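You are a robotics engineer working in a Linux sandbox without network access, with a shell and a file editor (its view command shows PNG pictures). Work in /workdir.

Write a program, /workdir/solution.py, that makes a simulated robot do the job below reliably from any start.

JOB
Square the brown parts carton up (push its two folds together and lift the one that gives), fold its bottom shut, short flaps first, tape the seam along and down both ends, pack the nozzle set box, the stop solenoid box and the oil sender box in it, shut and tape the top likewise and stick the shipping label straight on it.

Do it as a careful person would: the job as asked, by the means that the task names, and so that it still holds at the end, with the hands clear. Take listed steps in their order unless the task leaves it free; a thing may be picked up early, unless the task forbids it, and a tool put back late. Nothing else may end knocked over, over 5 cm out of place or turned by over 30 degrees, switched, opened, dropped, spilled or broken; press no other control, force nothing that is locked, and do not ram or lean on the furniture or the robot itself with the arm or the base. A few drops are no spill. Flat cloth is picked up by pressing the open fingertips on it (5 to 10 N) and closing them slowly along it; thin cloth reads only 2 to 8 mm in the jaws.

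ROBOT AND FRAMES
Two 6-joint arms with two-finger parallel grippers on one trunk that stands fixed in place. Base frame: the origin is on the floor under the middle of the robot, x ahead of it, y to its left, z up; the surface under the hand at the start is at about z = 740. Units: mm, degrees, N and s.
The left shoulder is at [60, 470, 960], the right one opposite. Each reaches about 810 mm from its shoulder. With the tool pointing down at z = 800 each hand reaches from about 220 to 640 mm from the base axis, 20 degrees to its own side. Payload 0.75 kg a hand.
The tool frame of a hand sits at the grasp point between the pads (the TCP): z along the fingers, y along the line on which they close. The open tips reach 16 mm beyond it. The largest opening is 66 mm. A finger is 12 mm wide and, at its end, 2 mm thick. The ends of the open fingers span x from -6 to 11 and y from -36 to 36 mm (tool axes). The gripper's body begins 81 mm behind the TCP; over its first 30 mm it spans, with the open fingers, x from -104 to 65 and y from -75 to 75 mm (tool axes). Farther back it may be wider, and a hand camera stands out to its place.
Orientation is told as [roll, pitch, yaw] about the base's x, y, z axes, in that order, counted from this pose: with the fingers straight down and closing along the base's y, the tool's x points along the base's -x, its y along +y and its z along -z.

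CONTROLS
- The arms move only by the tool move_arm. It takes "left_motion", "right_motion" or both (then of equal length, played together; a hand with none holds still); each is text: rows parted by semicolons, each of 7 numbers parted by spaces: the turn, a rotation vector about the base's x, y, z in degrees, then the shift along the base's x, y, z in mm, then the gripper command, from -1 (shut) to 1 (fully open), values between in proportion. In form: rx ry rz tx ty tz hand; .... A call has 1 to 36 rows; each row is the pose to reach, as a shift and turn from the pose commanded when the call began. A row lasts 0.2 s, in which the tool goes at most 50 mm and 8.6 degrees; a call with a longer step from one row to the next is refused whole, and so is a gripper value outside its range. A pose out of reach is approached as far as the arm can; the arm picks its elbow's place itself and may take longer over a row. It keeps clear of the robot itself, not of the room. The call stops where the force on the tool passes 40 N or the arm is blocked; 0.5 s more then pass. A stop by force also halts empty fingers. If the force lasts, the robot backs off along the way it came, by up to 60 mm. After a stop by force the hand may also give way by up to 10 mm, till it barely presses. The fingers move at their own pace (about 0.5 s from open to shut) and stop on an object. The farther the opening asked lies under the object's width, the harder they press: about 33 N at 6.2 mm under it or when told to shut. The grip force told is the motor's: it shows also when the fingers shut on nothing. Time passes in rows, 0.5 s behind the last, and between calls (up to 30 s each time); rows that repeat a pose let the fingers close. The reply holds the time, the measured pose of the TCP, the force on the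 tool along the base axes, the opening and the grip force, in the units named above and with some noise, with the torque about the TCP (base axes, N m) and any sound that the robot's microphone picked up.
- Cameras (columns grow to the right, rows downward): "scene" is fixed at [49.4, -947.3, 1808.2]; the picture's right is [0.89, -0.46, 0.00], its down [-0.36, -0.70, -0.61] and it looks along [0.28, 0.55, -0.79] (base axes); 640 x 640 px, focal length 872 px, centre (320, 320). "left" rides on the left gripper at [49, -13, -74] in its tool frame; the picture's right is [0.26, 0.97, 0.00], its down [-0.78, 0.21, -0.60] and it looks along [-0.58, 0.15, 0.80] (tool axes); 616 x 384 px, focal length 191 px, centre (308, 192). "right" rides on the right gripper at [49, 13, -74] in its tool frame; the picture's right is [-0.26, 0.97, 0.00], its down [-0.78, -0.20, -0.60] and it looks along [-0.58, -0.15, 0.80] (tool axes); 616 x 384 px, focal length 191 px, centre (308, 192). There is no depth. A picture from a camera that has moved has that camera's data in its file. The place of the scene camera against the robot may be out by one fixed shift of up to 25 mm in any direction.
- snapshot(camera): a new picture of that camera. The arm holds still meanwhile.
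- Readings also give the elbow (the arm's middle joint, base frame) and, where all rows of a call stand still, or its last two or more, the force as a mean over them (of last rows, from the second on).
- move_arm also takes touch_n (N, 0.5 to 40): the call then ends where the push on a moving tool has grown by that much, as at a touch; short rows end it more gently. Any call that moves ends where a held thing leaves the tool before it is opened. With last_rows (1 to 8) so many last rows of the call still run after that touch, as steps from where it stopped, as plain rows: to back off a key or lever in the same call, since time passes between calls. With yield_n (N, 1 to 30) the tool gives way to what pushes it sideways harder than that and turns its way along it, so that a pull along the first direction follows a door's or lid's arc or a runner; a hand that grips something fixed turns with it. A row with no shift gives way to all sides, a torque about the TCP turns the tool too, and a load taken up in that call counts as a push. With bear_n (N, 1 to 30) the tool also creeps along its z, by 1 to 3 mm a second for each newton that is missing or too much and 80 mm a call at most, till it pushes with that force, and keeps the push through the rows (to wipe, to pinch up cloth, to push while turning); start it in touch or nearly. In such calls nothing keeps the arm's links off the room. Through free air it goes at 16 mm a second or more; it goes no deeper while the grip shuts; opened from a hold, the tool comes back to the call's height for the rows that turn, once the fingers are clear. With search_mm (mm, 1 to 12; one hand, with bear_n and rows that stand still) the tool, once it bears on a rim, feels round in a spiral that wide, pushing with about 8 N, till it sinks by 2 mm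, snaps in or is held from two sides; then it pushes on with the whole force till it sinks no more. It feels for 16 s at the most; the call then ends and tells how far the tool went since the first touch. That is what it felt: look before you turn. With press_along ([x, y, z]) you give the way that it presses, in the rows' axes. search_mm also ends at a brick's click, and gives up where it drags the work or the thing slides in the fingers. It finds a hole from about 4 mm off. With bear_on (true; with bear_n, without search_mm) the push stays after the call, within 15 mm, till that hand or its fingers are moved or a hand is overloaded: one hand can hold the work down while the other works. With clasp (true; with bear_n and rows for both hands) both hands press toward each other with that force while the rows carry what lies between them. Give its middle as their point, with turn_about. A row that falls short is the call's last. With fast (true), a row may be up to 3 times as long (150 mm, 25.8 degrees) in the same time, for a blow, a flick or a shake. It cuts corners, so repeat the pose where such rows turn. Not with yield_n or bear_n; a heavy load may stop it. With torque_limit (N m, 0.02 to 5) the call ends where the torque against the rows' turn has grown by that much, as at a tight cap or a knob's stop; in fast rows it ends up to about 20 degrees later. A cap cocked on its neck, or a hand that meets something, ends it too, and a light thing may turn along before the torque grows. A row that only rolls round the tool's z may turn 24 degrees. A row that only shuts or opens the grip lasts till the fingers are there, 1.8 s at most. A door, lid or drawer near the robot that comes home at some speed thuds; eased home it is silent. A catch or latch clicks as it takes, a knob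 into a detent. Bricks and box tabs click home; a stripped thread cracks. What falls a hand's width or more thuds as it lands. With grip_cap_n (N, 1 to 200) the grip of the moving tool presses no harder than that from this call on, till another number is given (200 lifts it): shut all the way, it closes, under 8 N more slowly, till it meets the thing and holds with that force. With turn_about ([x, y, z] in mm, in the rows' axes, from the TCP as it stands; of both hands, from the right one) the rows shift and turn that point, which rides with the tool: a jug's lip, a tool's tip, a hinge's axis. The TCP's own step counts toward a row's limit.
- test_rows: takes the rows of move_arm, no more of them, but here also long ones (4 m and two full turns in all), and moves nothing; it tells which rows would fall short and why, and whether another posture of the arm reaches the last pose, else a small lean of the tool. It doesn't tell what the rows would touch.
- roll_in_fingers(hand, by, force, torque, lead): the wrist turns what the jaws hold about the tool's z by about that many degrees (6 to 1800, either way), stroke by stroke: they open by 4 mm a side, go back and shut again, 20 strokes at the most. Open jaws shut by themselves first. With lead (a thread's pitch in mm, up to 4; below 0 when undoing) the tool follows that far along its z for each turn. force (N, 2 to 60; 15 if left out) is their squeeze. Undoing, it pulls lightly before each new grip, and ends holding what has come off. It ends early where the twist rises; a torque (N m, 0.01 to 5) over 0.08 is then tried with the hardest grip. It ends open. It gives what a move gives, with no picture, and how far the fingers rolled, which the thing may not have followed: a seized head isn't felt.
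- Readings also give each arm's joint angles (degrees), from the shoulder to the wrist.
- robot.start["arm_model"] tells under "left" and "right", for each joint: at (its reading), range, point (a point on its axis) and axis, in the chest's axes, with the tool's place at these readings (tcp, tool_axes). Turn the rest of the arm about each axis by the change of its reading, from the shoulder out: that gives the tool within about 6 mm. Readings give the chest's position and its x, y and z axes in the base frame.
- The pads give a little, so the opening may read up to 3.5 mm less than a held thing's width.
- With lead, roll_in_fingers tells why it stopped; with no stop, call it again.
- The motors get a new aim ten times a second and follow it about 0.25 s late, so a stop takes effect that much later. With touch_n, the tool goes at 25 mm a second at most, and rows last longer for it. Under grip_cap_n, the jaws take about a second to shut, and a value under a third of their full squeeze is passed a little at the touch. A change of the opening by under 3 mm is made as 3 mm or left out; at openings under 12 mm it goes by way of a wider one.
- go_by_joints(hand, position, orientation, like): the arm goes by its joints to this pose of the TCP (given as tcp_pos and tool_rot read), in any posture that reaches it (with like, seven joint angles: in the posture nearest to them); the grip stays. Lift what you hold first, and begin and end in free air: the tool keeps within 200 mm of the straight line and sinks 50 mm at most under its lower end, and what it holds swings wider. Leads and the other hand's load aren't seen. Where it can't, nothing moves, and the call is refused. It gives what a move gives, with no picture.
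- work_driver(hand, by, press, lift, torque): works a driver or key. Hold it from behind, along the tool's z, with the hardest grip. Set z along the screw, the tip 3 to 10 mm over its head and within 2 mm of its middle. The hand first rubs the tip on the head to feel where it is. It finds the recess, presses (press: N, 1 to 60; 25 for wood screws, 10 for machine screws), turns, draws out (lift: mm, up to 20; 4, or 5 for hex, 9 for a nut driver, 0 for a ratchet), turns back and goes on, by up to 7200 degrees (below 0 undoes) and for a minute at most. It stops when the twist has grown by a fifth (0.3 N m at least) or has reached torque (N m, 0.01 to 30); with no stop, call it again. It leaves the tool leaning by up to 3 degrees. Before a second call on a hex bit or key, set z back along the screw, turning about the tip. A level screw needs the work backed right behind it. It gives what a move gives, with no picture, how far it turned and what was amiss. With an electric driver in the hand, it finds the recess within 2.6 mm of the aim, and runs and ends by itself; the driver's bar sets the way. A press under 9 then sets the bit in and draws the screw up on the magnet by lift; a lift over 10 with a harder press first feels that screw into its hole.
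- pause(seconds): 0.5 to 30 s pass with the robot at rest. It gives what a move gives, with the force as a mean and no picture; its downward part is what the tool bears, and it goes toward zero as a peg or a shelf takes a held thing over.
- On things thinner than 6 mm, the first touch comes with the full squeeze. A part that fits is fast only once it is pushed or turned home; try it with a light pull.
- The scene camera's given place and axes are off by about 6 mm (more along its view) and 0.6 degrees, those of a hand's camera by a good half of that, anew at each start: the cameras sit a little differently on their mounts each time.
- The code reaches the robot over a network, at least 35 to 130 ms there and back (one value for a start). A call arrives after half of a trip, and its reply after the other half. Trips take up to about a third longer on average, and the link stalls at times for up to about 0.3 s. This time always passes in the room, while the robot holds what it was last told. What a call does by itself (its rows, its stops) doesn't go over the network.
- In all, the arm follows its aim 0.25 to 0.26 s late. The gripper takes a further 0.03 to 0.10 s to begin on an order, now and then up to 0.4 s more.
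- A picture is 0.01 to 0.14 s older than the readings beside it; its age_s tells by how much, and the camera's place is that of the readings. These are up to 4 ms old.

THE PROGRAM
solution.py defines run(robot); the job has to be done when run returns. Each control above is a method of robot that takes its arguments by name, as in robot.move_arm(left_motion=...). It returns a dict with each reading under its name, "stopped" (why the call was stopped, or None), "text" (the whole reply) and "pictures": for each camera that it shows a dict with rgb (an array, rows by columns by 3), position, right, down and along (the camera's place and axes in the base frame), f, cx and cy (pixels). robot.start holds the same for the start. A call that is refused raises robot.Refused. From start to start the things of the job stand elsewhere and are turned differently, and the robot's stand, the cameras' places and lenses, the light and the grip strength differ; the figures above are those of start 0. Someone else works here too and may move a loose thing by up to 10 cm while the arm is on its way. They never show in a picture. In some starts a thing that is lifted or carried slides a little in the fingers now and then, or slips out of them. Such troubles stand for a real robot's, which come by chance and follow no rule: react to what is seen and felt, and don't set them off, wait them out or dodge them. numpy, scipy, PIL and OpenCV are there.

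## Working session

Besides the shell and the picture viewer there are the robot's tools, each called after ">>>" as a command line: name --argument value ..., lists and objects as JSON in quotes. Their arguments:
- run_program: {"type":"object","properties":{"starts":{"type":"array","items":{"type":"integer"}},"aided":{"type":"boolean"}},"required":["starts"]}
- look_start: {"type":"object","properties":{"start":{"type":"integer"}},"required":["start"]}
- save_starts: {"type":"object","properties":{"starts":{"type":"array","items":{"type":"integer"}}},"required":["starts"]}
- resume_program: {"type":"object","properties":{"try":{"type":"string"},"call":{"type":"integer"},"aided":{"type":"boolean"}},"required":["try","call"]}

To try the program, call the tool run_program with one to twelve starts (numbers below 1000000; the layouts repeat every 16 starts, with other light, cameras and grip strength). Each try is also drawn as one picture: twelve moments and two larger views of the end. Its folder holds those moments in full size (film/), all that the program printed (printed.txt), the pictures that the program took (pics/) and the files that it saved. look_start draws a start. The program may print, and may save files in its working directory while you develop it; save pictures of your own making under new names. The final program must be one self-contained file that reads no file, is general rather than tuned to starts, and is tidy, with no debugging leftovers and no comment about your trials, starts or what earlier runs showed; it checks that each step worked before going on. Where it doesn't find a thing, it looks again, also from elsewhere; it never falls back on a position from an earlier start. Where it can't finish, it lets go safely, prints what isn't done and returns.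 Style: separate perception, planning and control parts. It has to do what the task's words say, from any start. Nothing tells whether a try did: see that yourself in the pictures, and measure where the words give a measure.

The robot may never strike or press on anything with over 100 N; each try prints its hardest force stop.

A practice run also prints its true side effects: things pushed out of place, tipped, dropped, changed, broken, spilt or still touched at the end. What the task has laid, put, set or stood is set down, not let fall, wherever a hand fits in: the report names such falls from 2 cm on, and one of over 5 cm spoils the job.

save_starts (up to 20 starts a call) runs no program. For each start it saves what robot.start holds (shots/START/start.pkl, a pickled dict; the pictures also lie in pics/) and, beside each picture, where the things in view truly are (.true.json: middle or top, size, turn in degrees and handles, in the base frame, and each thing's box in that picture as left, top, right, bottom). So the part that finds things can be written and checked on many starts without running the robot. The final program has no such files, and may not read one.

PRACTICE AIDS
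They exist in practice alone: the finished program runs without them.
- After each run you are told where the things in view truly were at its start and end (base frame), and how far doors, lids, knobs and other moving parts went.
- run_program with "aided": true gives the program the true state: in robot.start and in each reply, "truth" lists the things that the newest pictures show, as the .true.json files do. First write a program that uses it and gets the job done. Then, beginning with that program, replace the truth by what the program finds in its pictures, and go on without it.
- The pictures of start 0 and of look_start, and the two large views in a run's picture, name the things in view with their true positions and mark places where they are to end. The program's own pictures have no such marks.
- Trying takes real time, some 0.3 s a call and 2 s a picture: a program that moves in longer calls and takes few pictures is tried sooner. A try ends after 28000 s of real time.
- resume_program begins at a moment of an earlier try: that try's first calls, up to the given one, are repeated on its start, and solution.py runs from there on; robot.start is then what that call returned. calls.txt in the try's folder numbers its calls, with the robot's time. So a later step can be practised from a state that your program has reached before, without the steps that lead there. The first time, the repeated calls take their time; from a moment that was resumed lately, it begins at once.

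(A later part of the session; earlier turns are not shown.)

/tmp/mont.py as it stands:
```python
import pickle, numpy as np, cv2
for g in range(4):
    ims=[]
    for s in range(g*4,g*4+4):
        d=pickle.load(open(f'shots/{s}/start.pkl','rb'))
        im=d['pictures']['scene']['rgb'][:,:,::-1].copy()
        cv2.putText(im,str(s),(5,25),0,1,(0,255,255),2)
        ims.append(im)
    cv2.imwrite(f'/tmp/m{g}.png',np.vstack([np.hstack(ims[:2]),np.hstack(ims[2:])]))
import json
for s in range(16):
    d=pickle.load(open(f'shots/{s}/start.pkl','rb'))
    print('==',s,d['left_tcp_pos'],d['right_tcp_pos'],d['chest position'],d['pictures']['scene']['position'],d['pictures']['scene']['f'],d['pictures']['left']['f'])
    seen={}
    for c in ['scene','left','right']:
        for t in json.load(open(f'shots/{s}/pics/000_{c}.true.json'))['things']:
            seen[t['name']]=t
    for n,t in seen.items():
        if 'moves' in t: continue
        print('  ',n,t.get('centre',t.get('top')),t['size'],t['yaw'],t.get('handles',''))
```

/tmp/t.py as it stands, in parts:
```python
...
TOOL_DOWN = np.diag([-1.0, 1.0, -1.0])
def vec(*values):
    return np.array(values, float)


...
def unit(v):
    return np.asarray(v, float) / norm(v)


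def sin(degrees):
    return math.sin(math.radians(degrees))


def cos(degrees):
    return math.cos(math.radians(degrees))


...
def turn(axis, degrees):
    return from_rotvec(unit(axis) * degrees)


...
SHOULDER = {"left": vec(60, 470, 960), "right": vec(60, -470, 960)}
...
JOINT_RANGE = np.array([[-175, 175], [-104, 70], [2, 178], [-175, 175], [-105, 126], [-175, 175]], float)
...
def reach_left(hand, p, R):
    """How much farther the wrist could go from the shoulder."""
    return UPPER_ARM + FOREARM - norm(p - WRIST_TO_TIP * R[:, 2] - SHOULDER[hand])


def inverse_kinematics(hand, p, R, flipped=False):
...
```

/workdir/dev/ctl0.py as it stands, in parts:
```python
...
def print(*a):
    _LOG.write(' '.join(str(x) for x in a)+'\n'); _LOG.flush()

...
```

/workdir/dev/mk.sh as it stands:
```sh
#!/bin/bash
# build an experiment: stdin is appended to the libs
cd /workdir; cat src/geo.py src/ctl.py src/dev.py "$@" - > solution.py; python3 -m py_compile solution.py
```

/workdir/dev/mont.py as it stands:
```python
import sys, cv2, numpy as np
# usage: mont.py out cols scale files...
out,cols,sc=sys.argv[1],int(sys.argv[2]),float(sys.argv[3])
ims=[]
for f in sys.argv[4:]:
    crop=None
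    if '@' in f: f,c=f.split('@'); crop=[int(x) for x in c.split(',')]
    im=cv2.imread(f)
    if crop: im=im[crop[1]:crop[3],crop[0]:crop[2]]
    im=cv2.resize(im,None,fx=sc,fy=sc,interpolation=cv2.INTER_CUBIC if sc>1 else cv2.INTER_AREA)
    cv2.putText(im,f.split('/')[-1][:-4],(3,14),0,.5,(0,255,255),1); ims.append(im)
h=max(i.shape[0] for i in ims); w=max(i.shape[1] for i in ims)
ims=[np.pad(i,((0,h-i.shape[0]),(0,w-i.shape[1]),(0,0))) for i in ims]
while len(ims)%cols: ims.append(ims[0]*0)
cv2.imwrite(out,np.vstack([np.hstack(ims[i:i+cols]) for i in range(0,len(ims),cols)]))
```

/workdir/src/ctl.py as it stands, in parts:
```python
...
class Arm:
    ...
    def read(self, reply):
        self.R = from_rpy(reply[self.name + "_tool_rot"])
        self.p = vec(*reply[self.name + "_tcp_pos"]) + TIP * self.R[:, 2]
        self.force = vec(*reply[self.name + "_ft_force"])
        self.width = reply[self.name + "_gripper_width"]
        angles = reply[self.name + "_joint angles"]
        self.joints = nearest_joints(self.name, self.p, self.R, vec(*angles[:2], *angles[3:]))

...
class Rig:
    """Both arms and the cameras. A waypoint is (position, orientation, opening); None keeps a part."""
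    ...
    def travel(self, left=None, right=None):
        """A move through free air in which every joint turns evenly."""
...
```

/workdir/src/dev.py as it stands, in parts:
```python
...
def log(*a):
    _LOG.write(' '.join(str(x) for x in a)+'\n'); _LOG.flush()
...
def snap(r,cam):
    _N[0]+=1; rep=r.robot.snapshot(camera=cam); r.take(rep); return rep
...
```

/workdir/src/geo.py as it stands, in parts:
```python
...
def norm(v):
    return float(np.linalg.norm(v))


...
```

View /tmp/m.png

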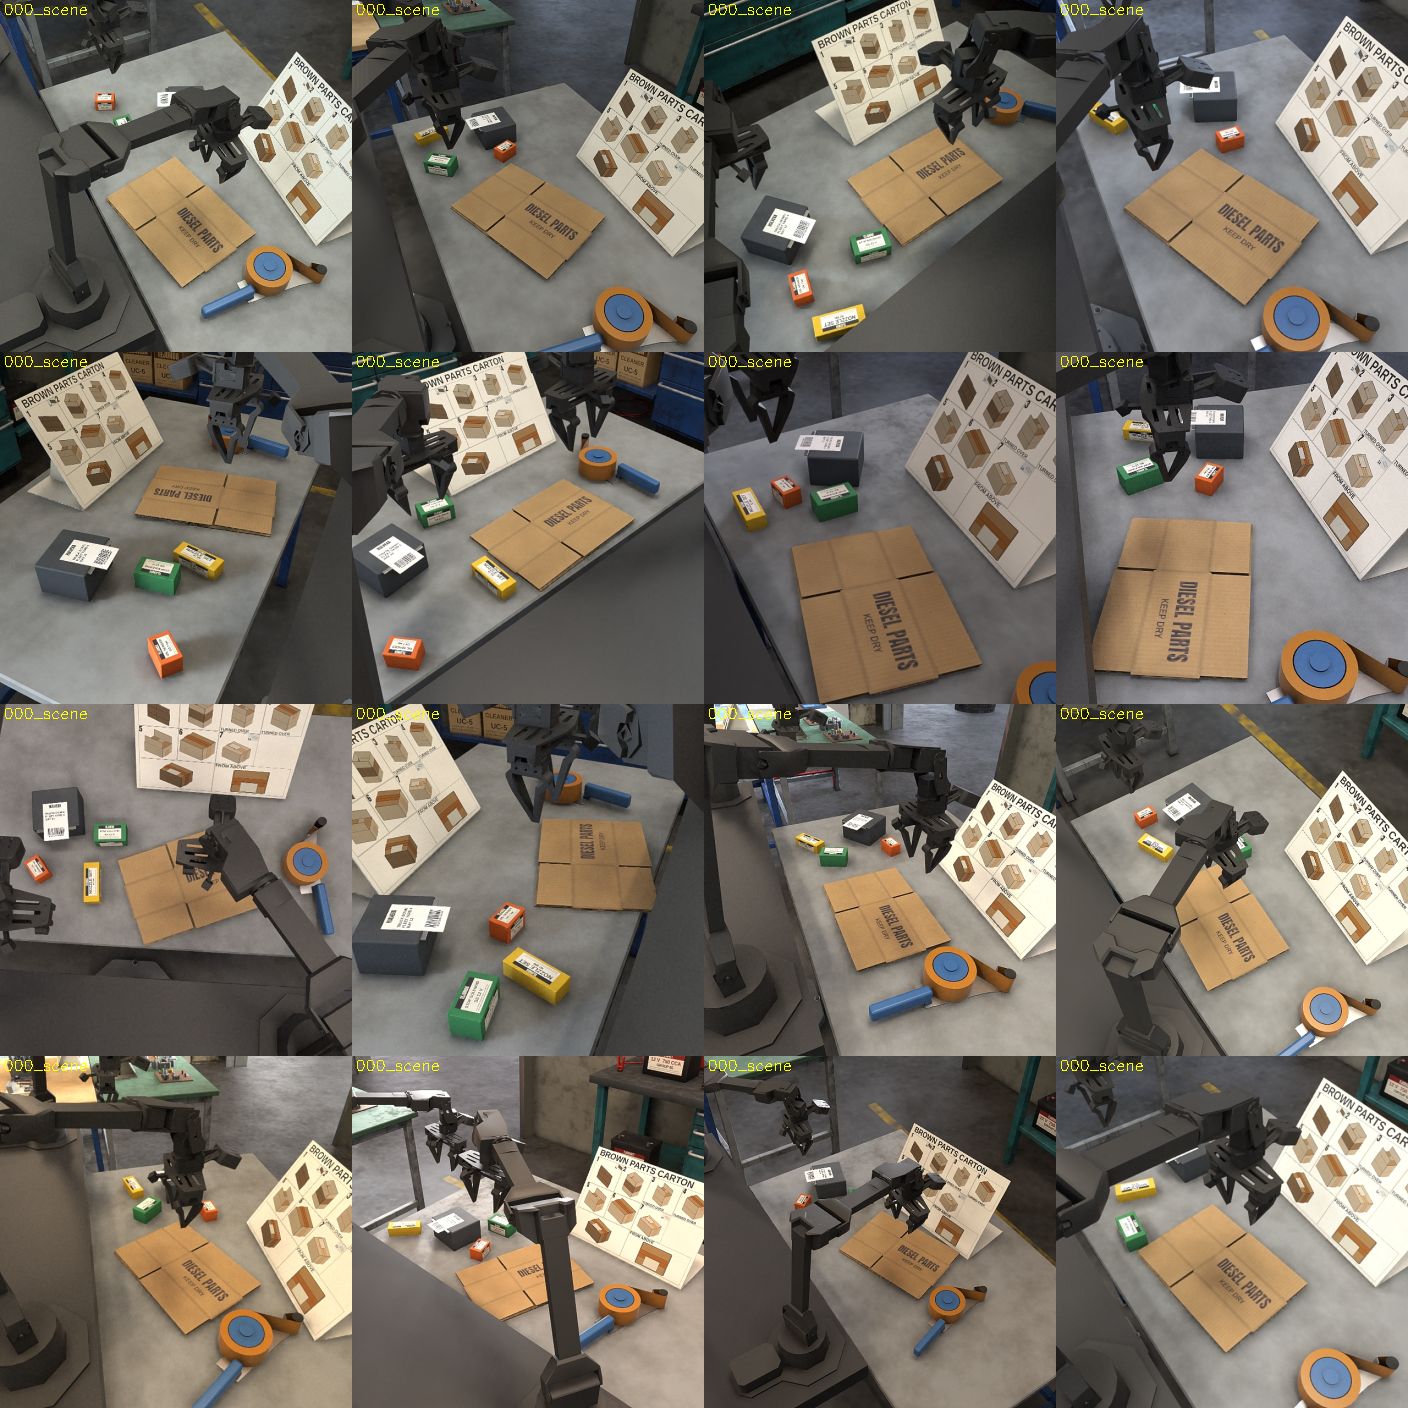

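View /tmp/lay.png

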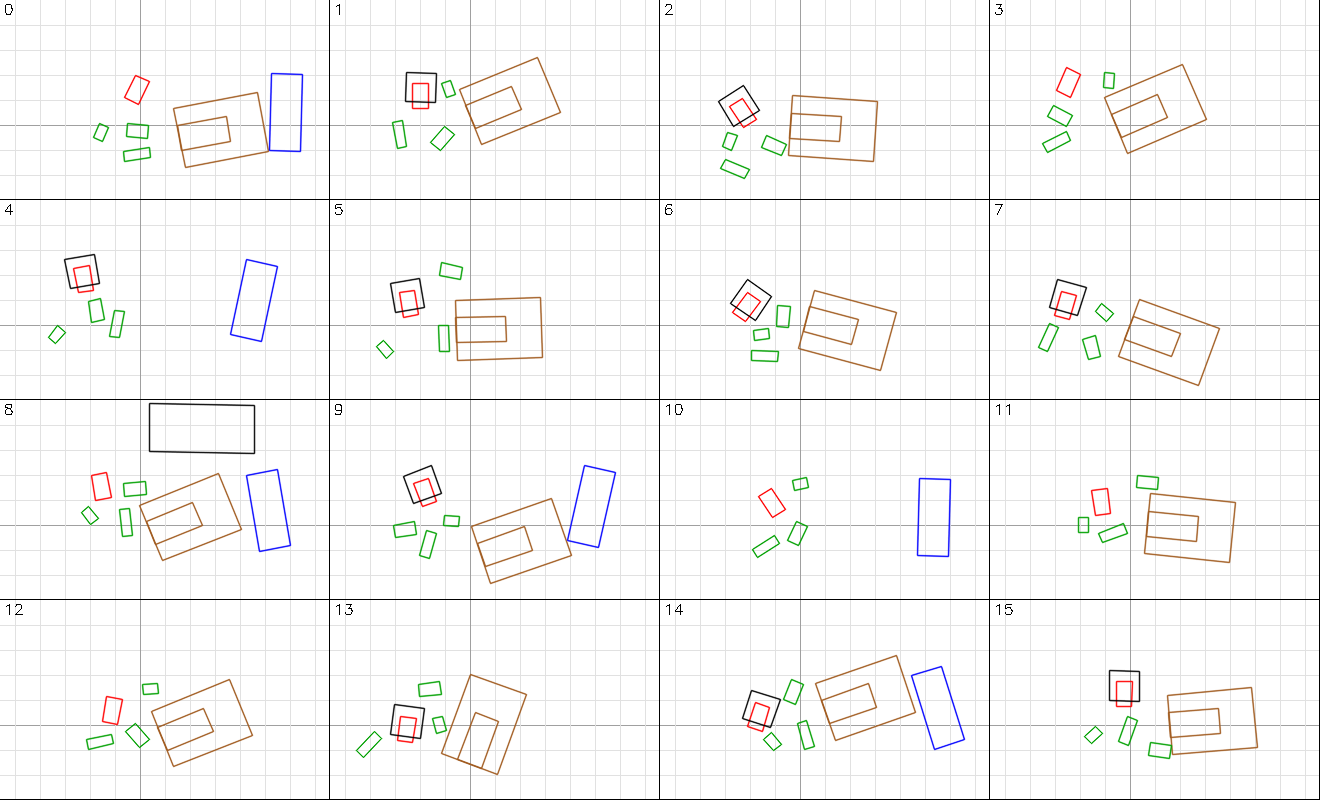

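```bash
cd /workdir; python3 dev/mont.py /tmp/m.png 2 2.2 shots/6/pics/$(ls shots/6/pics | grep scene.png)@360,0,640,430 shots/2/pics/$(ls shots/2/pics | grep scene.png)@180,0,480,260; grep -h -i "goal\|label" shots/*/pics/*.true.json | head -0; python3 - <<'E'
import json,glob
for f in sorted(glob.glob('/workdir/shots/8/pics/*.true.json')):
    d=json.load(open(f)); print(f,[k for k in d])
    for t in d['things']:
        if 'carton' not in t['name'] or 'leaf' in t['name'] or 'card' in t['name']: print(t)
E
```

```text
/workdir/shots/8/pics/000_left.true.json ['time_s', 'things']
{'name': 'nozzle set box', 'centre': [410.0, 57.0, 756.0], 'size': [105.0, 40.0, 32.0], 'yaw': 6.0, 'tilt': 0, 'foot_top_z': [740.0, 772.0], 'box': [262, 131, 286, 183]}
{'name': 'stop solenoid box', 'centre': [544.0, 20.0, 762.0], 'size': [85.0, 50.0, 45.0], 'yaw': -85.0, 'tilt': 0, 'foot_top_z': [740.0, 785.0], 'box': [229, 188, 269, 219]}
{'name': 'oil sender box', 'centre': [438.0, 201.0, 760.0], 'size': [60.0, 40.0, 40.0], 'yaw': -141.0, 'tilt': 0, 'foot_top_z': [740.0, 780.0], 'box': [320, 167, 346, 201]}
{'name': 'shipping label', 'centre': [554.0, 155.0, 815.0], 'size': [62.0, 100.0, 0.0], 'yaw': -80.0, 'tilt': 0, 'foot_top_z': [814.0, 816.0], 'box': [287, 215, 316, 247]}
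{'name': 'blue tape gun', 'centre': [458.0, -514.0, 769.0], 'size': [307.0, 125.0, 58.0], 'yaw': 10.0, 'tilt': 0, 'foot_top_z': [740.0, 798.0], 'handles': [[369.0, -548.0, 769.0]], 'box': [0, 104, 35, 140]}
{'name': 'leaflet', 'centre': [787.0, -248.0, 873.0], 'size': [420.0, 193.0, 265.0], 'yaw': -91.0, 'tilt': 0, 'foot_top_z': [740.0, 1005.0], 'box': [76, 213, 229, 365]}
/workdir/shots/8/pics/000_right.true.json ['time_s', 'things']
{'name': 'nozzle set box', 'centre': [410.0, 57.0, 756.0], 'size': [105.0, 40.0, 32.0], 'yaw': 6.0, 'tilt': 0, 'foot_top_z': [740.0, 772.0], 'box': [510, 0, 587, 78]}
{'name': 'stop solenoid box', 'centre': [544.0, 20.0, 762.0], 'size': [85.0, 50.0, 45.0], 'yaw': -85.0, 'tilt': 0, 'foot_top_z': [740.0, 785.0], 'box': [452, 110, 541, 140]}
{'name': 'oil sender box', 'centre': [438.0, 201.0, 760.0], 'size': [60.0, 40.0, 40.0], 'yaw': -141.0, 'tilt': 0, 'foot_top_z': [740.0, 780.0]}
{'name': 'shipping label', 'centre': [554.0, 155.0, 815.0], 'size': [62.0, 100.0, 0.0], 'yaw': -80.0, 'tilt': 0, 'foot_top_z': [814.0, 816.0]}
{'name': 'blue tape gun', 'centre': [458.0, -514.0, 769.0], 'size': [307.0, 125.0, 58.0], 'yaw': 10.0, 'tilt': 0, 'foot_top_z': [740.0, 798.0], 'handles': [[369.0, -548.0, 769.0]], 'box': [39, 101, 211, 258]}
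{'name': 'leaflet', 'centre': [787.0, -248.0, 873.0], 'size': [420.0, 193.0, 265.0], 'yaw': -91.0, 'tilt': 0, 'foot_top_z': [740.0, 1005.0], 'box': [254, 217, 521, 384]}
/workdir/shots/8/pics/000_scene.true.json ['time_s', 'things']
{'name': 'nozzle set box', 'centre': [410.0, 57.0, 756.0], 'size': [105.0, 40.0, 32.0], 'yaw': 6.0, 'tilt': 0, 'foot_top_z': [740.0, 772.0], 'box': [152, 287, 184, 364]}
{'name': 'stop solenoid box', 'centre': [544.0, 20.0, 762.0], 'size': [85.0, 50.0, 45.0], 'yaw': -85.0, 'tilt': 0, 'foot_top_z': [740.0, 785.0], 'box': [170, 216, 232, 259]}
{'name': 'oil sender box', 'centre': [438.0, 201.0, 760.0], 'size': [60.0, 40.0, 40.0], 'yaw': -141.0, 'tilt': 0, 'foot_top_z': [740.0, 780.0], 'box': [44, 273, 97, 327]}
{'name': 'shipping label', 'centre': [554.0, 155.0, 815.0], 'size': [62.0, 100.0, 0.0], 'yaw': -80.0, 'tilt': 0, 'foot_top_z': [814.0, 816.0], 'box': [78, 178, 125, 249]}
{'name': 'blue tape gun', 'centre': [458.0, -514.0, 769.0], 'size': [307.0, 125.0, 58.0], 'yaw': 10.0, 'tilt': 0, 'foot_top_z': [740.0, 798.0], 'handles': [[369.0, -548.0, 769.0]], 'box': [512, 205, 608, 421]}
{'name': 'leaflet', 'centre': [787.0, -248.0, 873.0], 'size': [420.0, 193.0, 265.0], 'yaw': -91.0, 'tilt': 0, 'foot_top_z': [740.0, 1005.0], 'box': [244, 0, 572, 173]}
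```

View /tmp/m.png

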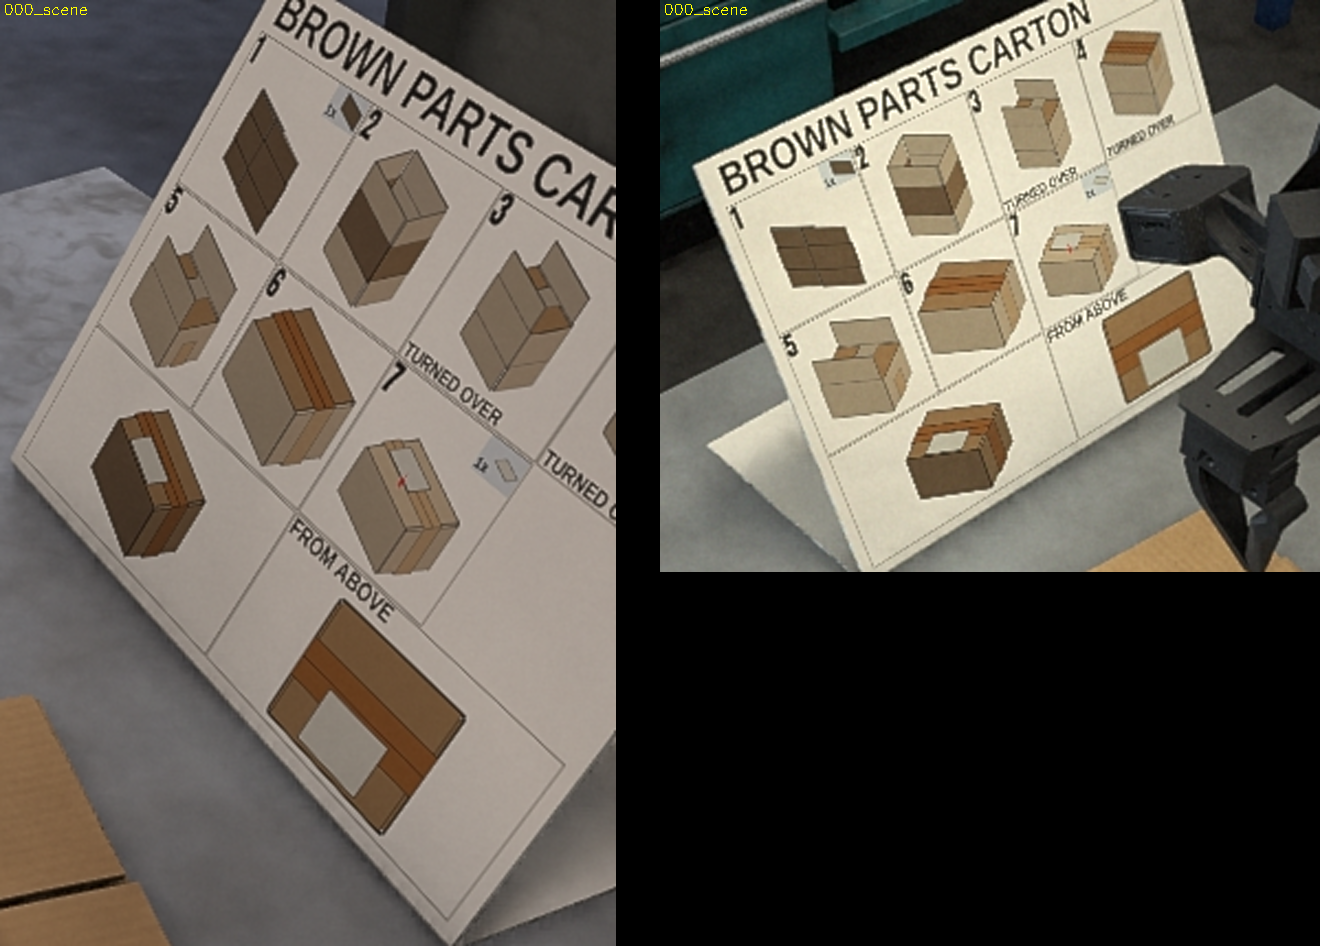

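```bash
cd /workdir; python3 dev/mont.py /tmp/m.png 2 1.0 shots/8/pics/000_left.png shots/8/pics/000_right.png shots/12/pics/000_left.png shots/12/pics/000_right.png shots/6/pics/000_left.png shots/6/pics/000_right.png
```

```text
(no output)
```

View /tmp/m.png

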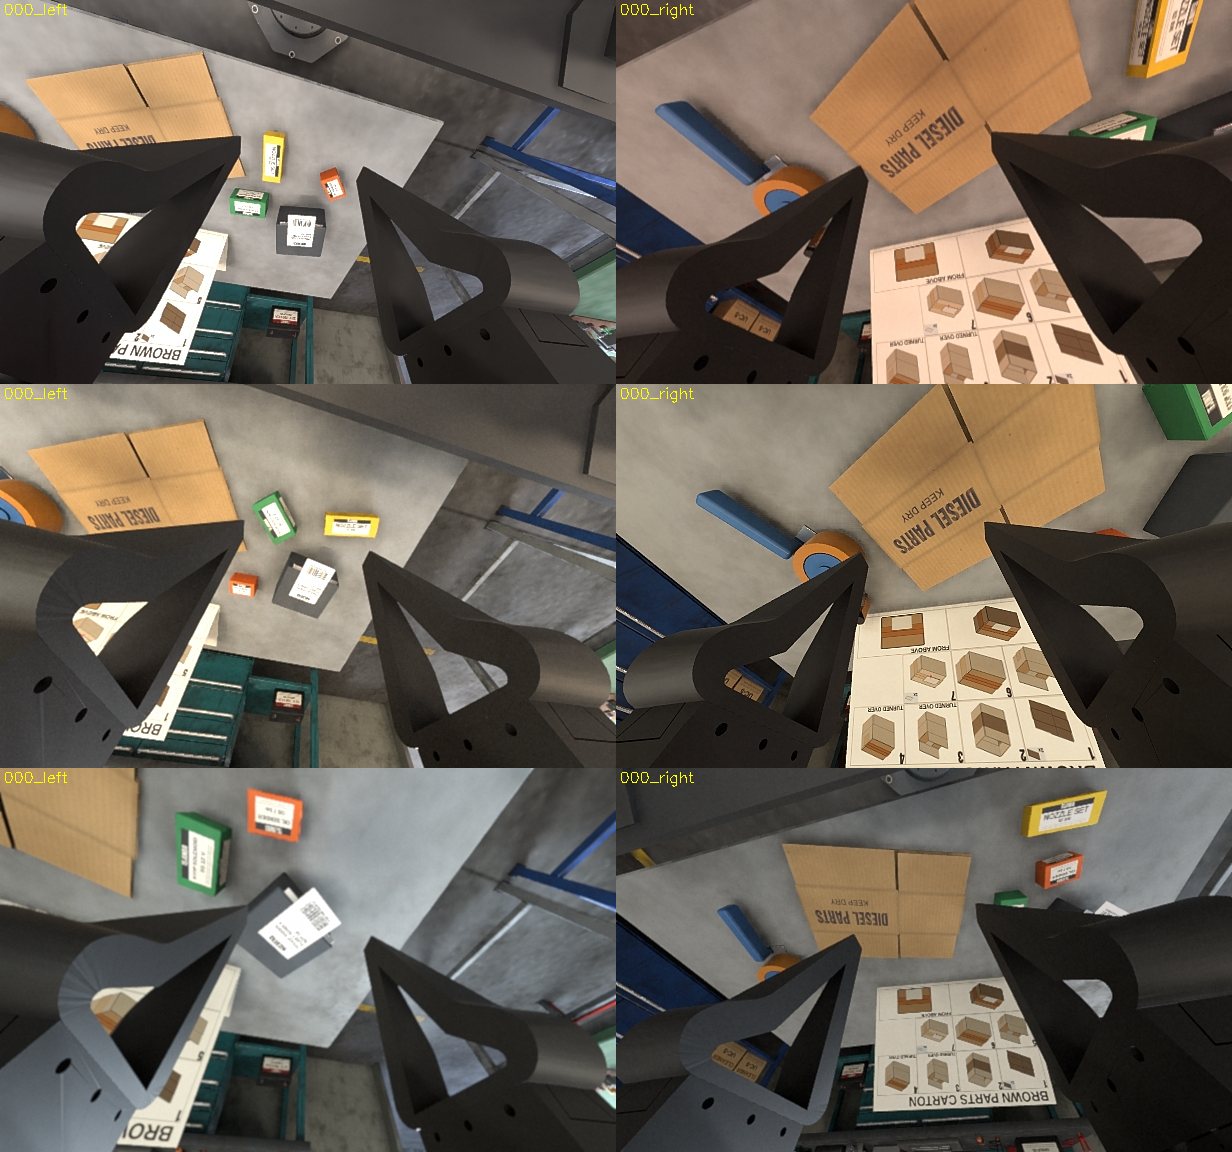

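```bash
cd /workdir; df -h . | tail -1; du -sh runs; cat runs/070_start2/pics/510_right.json; dev/mk.sh <<'E'
import pickle
def run(robot):
    r=Rig(robot); S=[]
    def shot(cam):
        rep=snap(r,cam); S.append({**rep,'pictures':{k:{**v,'rgb':cv2.imencode('.png',v['rgb'])[1]} for k,v in rep['pictures'].items()}})
    r.travel(left=(vec(330,300,1080),TOOL_DOWN,66),right=(vec(330,-480,1080),TOOL_DOWN,66)); shot('scene'); shot('left'); shot('right')
    T={}
    for s in S: T.update({t['name']:t for t in s['truth']})
    c=vec(*T['brown parts carton']['centre'])+turn(Z,T['brown parts carton']['yaw'])@X*70; log(c)
    for hand,sg in (('right',-1),('left',1)):
        for yaw,pitch,z in ((0,0,1080),(0,15,1050),(0,-10,1000),(-45,15,1020),(45,15,1020),(-90,15,1000),(90,15,1000),(-70,40,960),(-90,55,900),(-60,30,1050),(0,0,960),(0,0,1080)):
            yaw*=sg
            R=turn(Z,yaw)@turn(Y,-pitch)@TOOL_DOWN
            d=turn(Z,yaw)@X; h=z+90-740
            p=vec(c[0],c[1],z)-d*(h*math.tan(math.radians(pitch+13))-49*cos(pitch)-90*sin(pitch))
            p[0]=max(p[0],240)
            while reach_left(hand,p,R)<25: p=p+unit(SHOULDER[hand]-p+R[:,2]*216)*5
            q=inverse_kinematics(hand,p,R)
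            if (q<JOINT_RANGE[:,0]+3).any() or (q>JOINT_RANGE[:,1]-3).any(): continue
            r.travel(**{hand:(p,R,66)}); shot(hand)
        r.travel(**{hand:(vec(330,sg*450,1080),TOOL_DOWN,66)})
    pickle.dump(S,open('shots.pkl','wb'))
E
```

```text
/dev/vda        252G  2.2G   80G   3% /
676M	runs
{"position": [359.4, -160.9, 1071.1], "right": [0.9403, -0.3402, -0.0006], "down": [-0.2752, -0.7616, 0.5868], "along": [-0.2001, -0.5516, -0.8097], "f": 191.3, "cx": 308.0, "cy": 192.0, "age_s": 0.035}
```

>>> run_program --starts '[5,6,7]' --aided true

```text
start 5: the program ran to its end; ended at 84 s after 54 calls; force stops 0; side effects: none; picture: runs/071_start5/film.png
truly, at the start (base frame, mm): brown parts carton middle [382.0, -45.0, 742.0], turned -88.0 degrees; nozzle set box middle [345.0, 104.0, 756.0], turned -179.0 degrees; brown parts carton inside top [338.0, -47.0, 813.0], turned -88.0 degrees; stop solenoid box middle [615.0, 76.0, 762.0], turned -102.0 degrees; oil sender box middle [303.0, 340.0, 760.0], turned 41.0 degrees; shipping label middle [485.0, 244.0, 815.0], turned -80.0 degrees; label feeder middle [517.0, 250.0, 777.0], turned -80.0 degrees; brown parts carton left bottom flap middle [299.0, -18.0, 748.0], turned to 0.0 degrees (shut 90.0, open 0.0); brown parts carton front bottom flap middle [296.0, -48.0, 742.0], turned to 0.0 degrees (shut 90.0, open 0.0); brown parts carton left wall middle [381.0, -15.0, 748.0], turned to 2.0 degrees (shut 90.0, open 0.0); brown parts carton left top flap middle [464.0, -12.0, 748.0], turned to 0.0 degrees (shut 90.0, open 0.0); brown parts carton back bottom flap middle [301.0, -188.0, 751.0], turned to 0.0 degrees (shut 90.0, open 0.0); brown parts carton back wall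 middle [388.0, -185.0, 751.0], turned to 178.0 degrees (shut 90.0, open 0.0); brown parts carton front top flap middle [469.0, -42.0, 742.0], turned to 0.0 degrees (shut 90.0, open 0.0); brown parts carton back top flap middle [474.0, -182.0, 751.0], turned to 0.0 degrees (shut 90.0, open 0.0)
truly, at the end (base frame, mm): brown parts carton middle [382.0, -45.0, 742.0], turned -88.0 degrees; nozzle set box middle [345.0, 104.0, 756.0], turned -179.0 degrees; brown parts carton inside top [338.0, -47.0, 813.0], turned -88.0 degrees; stop solenoid box middle [615.0, 76.0, 762.0], turned -102.0 degrees; oil sender box middle [303.0, 340.0, 760.0], turned 41.0 degrees; shipping label middle [485.0, 244.0, 815.0], turned -80.0 degrees; blue tape gun middle [450.0, -396.0, 769.0], turned -1.0 degrees; label feeder middle [517.0, 250.0, 777.0], turned -80.0 degrees; brown parts carton right bottom flap middle [306.0, -218.0, 744.0], turned to -0.0 degrees (shut 90.0, open 0.0); brown parts carton right wall middle [389.0, -215.0, 744.0], turned to 2.0 degrees (shut 90.0, open 0.0); brown parts carton back bottom flap middle [301.0, -188.0, 751.0], turned to 0.0 degrees (shut 90.0, open 0.0); brown parts carton back wall middle [388.0, -185.0, 751.0], turned to 178.0 degrees (shut 90.0, open 0.0)
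truly, parts that move: brown parts carton left bottom flap turns from 90 (shut) to 0 (open) degrees: 0 at the start, 0 to 0 on the way, 0 at the end; brown parts carton front bottom flap turns from 90 (shut) to 0 (open) degrees: 0 at the start, 0 to 0 on the way, 0 at the end; brown parts carton left wall turns from 90 (shut) to 0 (open) degrees: 2 at the start, 2 to 2 on the way, 2 at the end; brown parts carton left top flap turns from 90 (shut) to 0 (open) degrees: 0 at the start, 0 to 0 on the way, 0 at the end; brown parts carton back bottom flap turns from 90 (shut) to 0 (open) degrees: 0 at the start, 0 to 0 on the way, 0 at the end; brown parts carton back wall turns from 90 (shut) to 0 (open) degrees: 178 at the start, 178 to 178 on the way, 178 at the end; brown parts carton front top flap turns from 90 (shut) to 0 (open) degrees: 0 at the start, 0 to 0 on the way, 0 at the end; brown parts carton back top flap turns from 90 (shut) to 0 (open) degrees: 0 at the start, 0 to 0 on the way, 0 at the end

start 6: the program ran to its end; ended at 82 s after 54 calls; force stops 0; side effects: none; picture: runs/071_start6/film.png
truly, at the start (base frame, mm): brown parts carton middle [398.0, -123.0, 742.0], turned -105.0 degrees; nozzle set box middle [276.0, 141.0, 756.0], turned 88.0 degrees; brown parts carton inside top [355.0, -111.0, 813.0], turned -105.0 degrees; stop solenoid box middle [433.0, 67.0, 762.0], turned 175.0 degrees; oil sender box middle [361.0, 153.0, 760.0], turned -84.0 degrees; shipping label middle [472.0, 214.0, 815.0], turned -125.0 degrees; label feeder middle [500.0, 195.0, 777.0], turned -125.0 degrees; brown parts carton left bottom flap middle [326.0, -72.0, 748.0], turned to 0.0 degrees (shut 90.0, open 0.0); brown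 parts carton front bottom flap middle [314.0, -101.0, 742.0], turned to 0.0 degrees (shut 90.0, open 0.0); brown parts carton left wall middle [405.0, -94.0, 748.0], turned to 2.0 degrees (shut 90.0, open 0.0); brown parts carton back bottom flap middle [278.0, -236.0, 751.0], turned to 0.0 degrees (shut 90.0, open 0.0); brown parts carton right bottom flap middle [274.0, -266.0, 744.0], turned to -0.0 degrees (shut 90.0, open 0.0); brown parts carton back wall middle [361.0, -258.0, 751.0], turned to 178.0 degrees (shut 90.0, open 0.0); brown parts carton left top flap middle [485.0, -115.0, 748.0], turned to 0.0 degrees (shut 90.0, open 0.0); brown parts carton right wall middle [354.0, -287.0, 744.0], turned to 2.0 degrees (shut 90.0, open 0.0); brown parts carton front top flap middle [481.0, -145.0, 742.0], turned to 0.0 degrees (shut 90.0, open 0.0)
truly, at the end (base frame, mm): nozzle set box middle [276.0, 141.0, 756.0], turned 88.0 degrees; brown parts carton inside top [355.0, -111.0, 813.0], turned -105.0 degrees; stop solenoid box middle [433.0, 67.0, 762.0], turned 175.0 degrees; oil sender box middle [361.0, 153.0, 760.0], turned -84.0 degrees; shipping label middle [472.0, 214.0, 815.0], turned -125.0 degrees; blue tape gun middle [447.0, -496.0, 769.0], turned -9.0 degrees; brown parts carton right wall middle [354.0, -287.0, 744.0], turned to 2.0 degrees (shut 90.0, open 0.0); brown parts carton right top flap middle [433.0, -308.0, 744.0], turned to -0.0 degrees (shut 90.0, open 0.0); brown parts carton back wall middle [361.0, -258.0, 751.0], turned to 178.0 degrees (shut 90.0, open 0.0); brown parts carton right bottom flap middle [274.0, -266.0, 744.0], turned to -0.0 degrees (shut 90.0, open 0.0); brown parts carton back top flap middle [445.0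, -280.0, 751.0], turned to 0.0 degrees (shut 90.0, open 0.0); brown parts carton back bottom flap middle [278.0, -236.0, 751.0], turned to 0.0 degrees (shut 90.0, open 0.0); label feeder middle [500.0, 195.0, 777.0], turned -125.0 degrees
truly, parts that move: brown parts carton left bottom flap turns from 90 (shut) to 0 (open) degrees: 0 at the start, 0 to 0 on the way, 0 at the end; brown parts carton front bottom flap turns from 90 (shut) to 0 (open) degrees: 0 at the start, 0 to 0 on the way, 0 at the end; brown parts carton left wall turns from 90 (shut) to 0 (open) degrees: 2 at the start, 2 to 2 on the way, 2 at the end; brown parts carton back bottom flap turns from 90 (shut) to 0 (open) degrees: 0 at the start, 0 to 0 on the way, 0 at the end; brown parts carton right bottom flap turns from 90 (shut) to 0 (open) degrees: -0 at the start, -0 to -0 on the way, -0 at the end; brown parts carton back wall turns from 90 (shut) to 0 (open) degrees: 178 at the start, 178 to 178 on the way, 178 at the end; brown parts carton left top flap turns from 90 (shut) to 0 (open) degrees: 0 at the start, 0 to 0 on the way, 0 at the end; brown parts carton right wall turns from 90 (shut) to 0 (open) degrees: 2 at the start, 2 to 2 on the way, 2 at the end

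start 7: the program ran to its end; ended at 84 s after 54 calls; force stops 0; side effects: none; picture: runs/071_start7/film.png
truly, at the start (base frame, mm): brown parts carton middle [354.0, -90.0, 742.0], turned -110.0 degrees; nozzle set box middle [349.0, 327.0, 756.0], turned -24.0 degrees; brown parts carton inside top [312.0, -75.0, 813.0], turned -110.0 degrees; stop solenoid box middle [309.0, 153.0, 762.0], turned -165.0 degrees; oil sender box middle [450.0, 103.0, 760.0], turned -131.0 degrees; shipping label middle [478.0, 259.0, 815.0], turned -107.0 degrees; brown parts carton left wall middle [365.0, -62.0, 748.0], turned to 2.0 degrees (shut 90.0, open 0.0); brown parts carton left bottom flap middle [287.0, -34.0, 748.0], turned to 0.0 degrees (shut 90.0, open 0.0); brown parts carton front bottom flap middle [273.0, -61.0, 742.0], turned to 0.0 degrees (shut 90.0, open 0.0); brown parts carton left top flap middle [442.0, -89.0, 748.0], turned to 0.0 degrees (shut 90.0, open 0.0); brown parts carton front top flap middle [436.0, -119.0, 742.0], turned to 0.0 degrees (shut 90.0, open 0.0); brown parts carton back wall middle [307.0, -222.0, 751.0], turned to 178.0 degrees (shut 90.0, open 0.0); brown parts carton back bottom flap middle [226.0, -193.0, 751.0], turned to 0.0 degrees (shut 90.0, open 0.0); label feeder middle [510.0, 249.0, 777.0], turned -107.0 degrees; brown parts carton back top flap middle [389.0, -251.0, 751.0], turned to 0.0 degrees (shut 90.0, open 0.0); brown parts carton right wall middle [297.0, -250.0, 744.0], turned to 2.0 degrees (shut 90.0, open 0.0)
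truly, at the end (base frame, mm): nozzle set box middle [349.0, 327.0, 756.0], turned -24.0 degrees; brown parts carton inside top [312.0, -75.0, 813.0], turned -110.0 degrees; stop solenoid box middle [309.0, 153.0, 762.0], turned -165.0 degrees; oil sender box middle [450.0, 103.0, 760.0], turned -131.0 degrees; shipping label middle [478.0, 259.0, 815.0], turned -107.0 degrees; blue tape gun middle [451.0, -397.0, 769.0], turned 9.0 degrees; brown parts carton right top flap middle [375.0, -278.0, 744.0], turned to -0.0 degrees (shut 90.0, open 0.0); brown parts carton back top flap middle [389.0, -251.0, 751.0], turned to 0.0 degrees (shut 90.0, open 0.0); brown parts carton right wall middle [297.0, -250.0, 744.0], turned to 2.0 degrees (shut 90.0, open 0.0); label feeder middle [510.0, 249.0, 777.0], turned -107.0 degrees; brown parts carton back wall middle [307.0, -222.0, 751.0], turned to 178.0 degrees (shut 90.0, open 0.0); brown parts carton right bottom flap middle [220.0, -222.0, 744.0], turned to -0.0 degrees (shut 90.0, open 0.0); brown parts carton back bottom flap middle [226.0, -193.0, 751.0], turned to 0.0 degrees (shut 90.0, open 0.0)
truly, parts that move: brown parts carton left wall turns from 90 (shut) to 0 (open) degrees: 2 at the start, 2 to 2 on the way, 2 at the end; brown parts carton left bottom flap turns from 90 (shut) to 0 (open) degrees: 0 at the start, 0 to 0 on the way, 0 at the end; brown parts carton front bottom flap turns from 90 (shut) to 0 (open) degrees: 0 at the start, 0 to 0 on the way, 0 at the end; brown parts carton left top flap turns from 90 (shut) to 0 (open) degrees: 0 at the start, 0 to 0 on the way, 0 at the end; brown parts carton front top flap turns from 90 (shut) to 0 (open) degrees: 0 at the start, 0 to 0 on the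 way, 0 at the end; brown parts carton back wall turns from 90 (shut) to 0 (open) degrees: 178 at the start, 178 to 178 on the way, 178 at the end; brown parts carton back bottom flap turns from 90 (shut) to 0 (open) degrees: 0 at the start, 0 to 0 on the way, 0 at the end; brown parts carton back top flap turns from 90 (shut) to 0 (open) degrees: 0 at the start, 0 to 0 on the way, 0 at the end
```

```bash
cd /workdir; cat > /tmp/c1.py <<'E'
import pickle,cv2,numpy as np,json,glob,sys
sys.path.insert(0,'/workdir/src')
from geo import *
def proj(d,P):
    q=P-np.array(d['position']); z=q@d['along']
    return np.stack([d['cx']+d['f']*(q@d['right'])/z,d['cy']+d['f']*(q@d['down'])/z],-1),z
def wb(d,rgb):
    g=np.stack(np.meshgrid(np.arange(255,650,6.),np.arange(-600,300,6.),[740.]),-1).reshape(-1,3)
    uv,z=proj(d,g); h,w=rgb.shape[:2]
    ok=(z>20)&(uv[:,0]>0)&(uv[:,0]<w-1)&(uv[:,1]>0)&(uv[:,1]<(h-1 if w==640 else 140))
    px=cv2.blur(rgb.astype(np.float32),(3,3))[uv[ok,1].astype(int),uv[ok,0].astype(int)]+1
    c=np.log(px[:,[0,2]]/px[:,[1]]); v=px[:,1]
    m=np.zeros(2); sel=v>70
    for rad in (.25,.15,.08,.05): 
        k=sel&(np.linalg.norm(c-m,axis=1)<rad); m=np.median(c[k],0)
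    return m.round(2),int(np.median(v[k])),int(k.sum())
for st in (5,6):
  S=pickle.load(open(f'/workdir/runs/071_start{st}/shots.pkl','rb'))
  o=[]
  for s in S:
    for k,d in s['pictures'].items():
        rgb=cv2.imdecode(d['rgb'],1); m,v,n=wb(d,rgb); o.append('%s %.2f %.2f %d'%(k[0],*m,v))
  print(st,' | '.join(o))
for st in range(16):
    s=pickle.load(open(f'/workdir/shots/{st}/start.pkl','rb'))
    print(st,[(k[0],*[x.tolist() if hasattr(x,'tolist') else x for x in wb(d,d['rgb'])]) for k,d in s['pictures'].items()])
E
python3 /tmp/c1.py
```

```text
5 s 0.02 -0.05 139 | l 0.04 -0.06 152 | r -0.00 -0.04 155 | r -0.00 -0.03 150 | r -0.01 -0.03 155 | r -0.00 -0.03 134 | r 0.00 -0.04 159 | r -0.01 -0.03 136 | r 0.00 -0.04 145 | r -0.00 -0.04 154 | r 0.00 -0.04 152 | r 0.00 -0.04 160 | r 0.00 -0.04 160 | r -0.00 -0.03 148 | r -0.00 -0.03 159 | l 0.04 -0.06 143 | l 0.04 -0.06 158 | l 0.03 -0.06 146 | l 0.04 -0.06 144 | l 0.04 -0.07 161 | l 0.04 -0.07 152 | l 0.04 -0.06 140 | l 0.04 -0.07 150 | l 0.03 -0.05 155 | l 0.04 -0.06 149 | l 0.04 -0.06 144 | l 0.04 -0.06 139
6 s 0.03 0.00 107 | l -0.01 -0.04 147 | r 0.01 -0.04 120 | r 0.01 -0.03 115 | r 0.01 -0.03 125 | r 0.01 -0.04 116 | r 0.01 -0.04 114 | r 0.00 -0.03 121 | r 0.01 -0.05 117 | r 0.01 -0.05 104 | r 0.01 -0.04 107 | r 0.01 -0.04 115 | r 0.01 -0.04 114 | r 0.01 -0.04 108 | r 0.01 -0.03 119 | l -0.01 -0.04 136 | l -0.01 -0.04 135 | l -0.02 -0.03 123 | l -0.01 -0.03 142 | l -0.01 -0.04 138 | l -0.01 -0.04 146 | l -0.02 -0.03 129 | l -0.01 -0.04 144 | l -0.01 -0.01 156 | l -0.01 -0.03 146 | l -0.01 -0.03 136 | l -0.01 -0.04 142
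0 [('s', [-0.009999999776482582, -0.05000000074505806], 160, 5761), ('r', [0.019999999552965164, -0.07000000029802322], 159, 1314), ('l', [0.029999999329447746, -0.07999999821186066], 189, 2052)]
1 [('s', [0.009999999776482582, -0.05000000074505806], 121, 4852), ('r', [0.03999999910593033, -0.07000000029802322], 143, 2831), ('l', [0.07000000029802322, -0.05999999865889549], 141, 1196)]
2 [('s', [-0.009999999776482582, -0.05999999865889549], 133, 4650), ('r', [0.029999999329447746, -0.07999999821186066], 131, 1320), ('l', [-0.0, -0.03999999910593033], 138, 1878)]
3 [('s', [-0.009999999776482582, 0.019999999552965164], 135, 3704), ('r', [-0.019999999552965164, 0.03999999910593033], 161, 2354), ('l', [0.0, -0.0], 154, 1392)]
4 [('s', [0.029999999329447746, -0.07000000029802322], 119, 4217), ('r', [0.03999999910593033, -0.07000000029802322], 156, 2456), ('l', [0.0, -0.029999999329447746], 146, 1694)]
5 [('s', [0.009999999776482582, -0.05000000074505806], 143, 5418), ('r', [-0.009999999776482582, -0.029999999329447746], 150, 1484), ('l', [0.029999999329447746, -0.05999999865889549], 148, 1600)]
6 [('s', [0.029999999329447746, 0.0], 96, 3277), ('r', [0.0, -0.029999999329447746], 116, 1377), ('l', [-0.009999999776482582, -0.03999999910593033], 138, 1351)]
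7 [('s', [0.009999999776482582, 0.019999999552965164], 143, 3977), ('r', [-0.0, 0.029999999329447746], 144, 1389), ('l', [-0.03999999910593033, 0.07000000029802322], 136, 1774)]
8 [('s', [0.05000000074505806, -0.03999999910593033], 128, 5844), ('r', [0.1599999964237213, -0.10000000149011612], 126, 1543), ('l', [0.03999999910593033, -0.03999999910593033], 172, 1773)]
9 [('s', [0.029999999329447746, -0.05999999865889549], 123, 4907), ('r', [0.019999999552965164, -0.07000000029802322], 134, 2134), ('l', [0.03999999910593033, -0.07000000029802322], 127, 1707)]
10 [('s', [0.05000000074505806, -0.07000000029802322], 149, 4946), ('r', [0.05999999865889549, -0.07000000029802322], 150, 985), ('l', [0.05999999865889549, -0.07000000029802322], 154, 1655)]
11 [('s', [0.029999999329447746, -0.07000000029802322], 163, 6349), ('r', [0.07000000029802322, -0.07000000029802322], 147, 1850), ('l', [0.05000000074505806, -0.05000000074505806], 199, 1682)]
12 [('s', [0.09000000357627869, -0.1599999964237213], 145, 4612), ('r', [0.05999999865889549, -0.12999999523162842], 136, 1404), ('l', [0.05999999865889549, -0.10999999940395355], 165, 1659)]
13 [('s', [0.09000000357627869, -0.10999999940395355], 162, 4174), ('r', [0.05999999865889549, -0.07999999821186066], 160, 1534), ('l', [0.009999999776482582, -0.0], 153, 1117)]
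14 [('s', [0.07000000029802322, -0.09000000357627869], 122, 3885), ('r', [0.07000000029802322, -0.07000000029802322], 124, 1649), ('l', [0.12999999523162842, -0.15000000596046448], 132, 1299)]
15 [('s', [0.019999999552965164, -0.03999999910593033], 148, 5443), ('r', [-0.009999999776482582, -0.009999999776482582], 151, 1382), ('l', [0.10999999940395355, -0.09000000357627869], 161, 1496)]
```

```bash
cd /workdir; cat > /tmp/c2.py <<'E'
exec(open('/tmp/c1.py').read().split('for st in (5,6)')[0])
im=np.full((700,700,3),255,np.uint8)
px=lambda c:(int(350+c[0]*200),int(200-c[1]*200))
for k in np.arange(-1.5,1.6,.25): cv2.line(im,px((k,1)),px((k,-2.5)),(230,230,230) if abs(k)>.01 else (150,150,150))
for k in np.arange(-2.5,1.1,.25): cv2.line(im,px((-2,k)),px((2,k)),(230,230,230) if abs(k)>.01 else (150,150,150))
rng=np.random.default_rng(0)
def add(d,rgb,n=2500):
    m,v,_=wb(d,rgb)
    f=cv2.blur(rgb.astype(np.float32),(3,3))+4
    g=np.stack([rng.uniform(200,660,n),rng.uniform(-600,360,n),np.full(n,760.)],-1)
    uv,z=proj(d,g); h,w=rgb.shape[:2]
    ok=(z>20)&(uv[:,0]>0)&(uv[:,0]<w-1)&(uv[:,1]>0)&(uv[:,1]<h-1)
    p=f[uv[ok,1].astype(int),uv[ok,0].astype(int)]
    c=np.log(p[:,[0,2]]/p[:,[1]])-m
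    for q,col in zip(c,p):
        u,v_=px(q)
        if 0<=u<700 and 0<=v_<700: im[v_,u]=np.clip(col[::-1],0,255)
for st in range(16):
    s=pickle.load(open(f'/workdir/shots/{st}/start.pkl','rb'))
    for k,d in s['pictures'].items(): add(d,d['rgb'],6000)
im2=im.copy(); im[:]=255
for k in np.arange(-1.5,1.6,.25): cv2.line(im,px((k,1)),px((k,-2.5)),(230,230,230) if abs(k)>.01 else (150,150,150))
for k in np.arange(-2.5,1.1,.25): cv2.line(im,px((-2,k)),px((2,k)),(230,230,230) if abs(k)>.01 else (150,150,150))
fs=sorted(glob.glob('/workdir/runs/0[5-7]*_start2/pics/*.png'))[::12]
s=pickle.load(open(f'/workdir/shots/2/start.pkl','rb')); W={k:wb(d,d['rgb']) for k,d in s['pictures'].items()}
for f in fs:
    d=json.load(open(f[:-4]+'.json')); cam=f.split('_')[-1][:-4]; wb=lambda *a:W[cam]
    add(d,cv2.imread(f)[:,:,::-1],6000)
cv2.imwrite('/tmp/m.png',np.hstack([im2,im]))
E
python3 /tmp/c2.py
```

```text
(no output)
```

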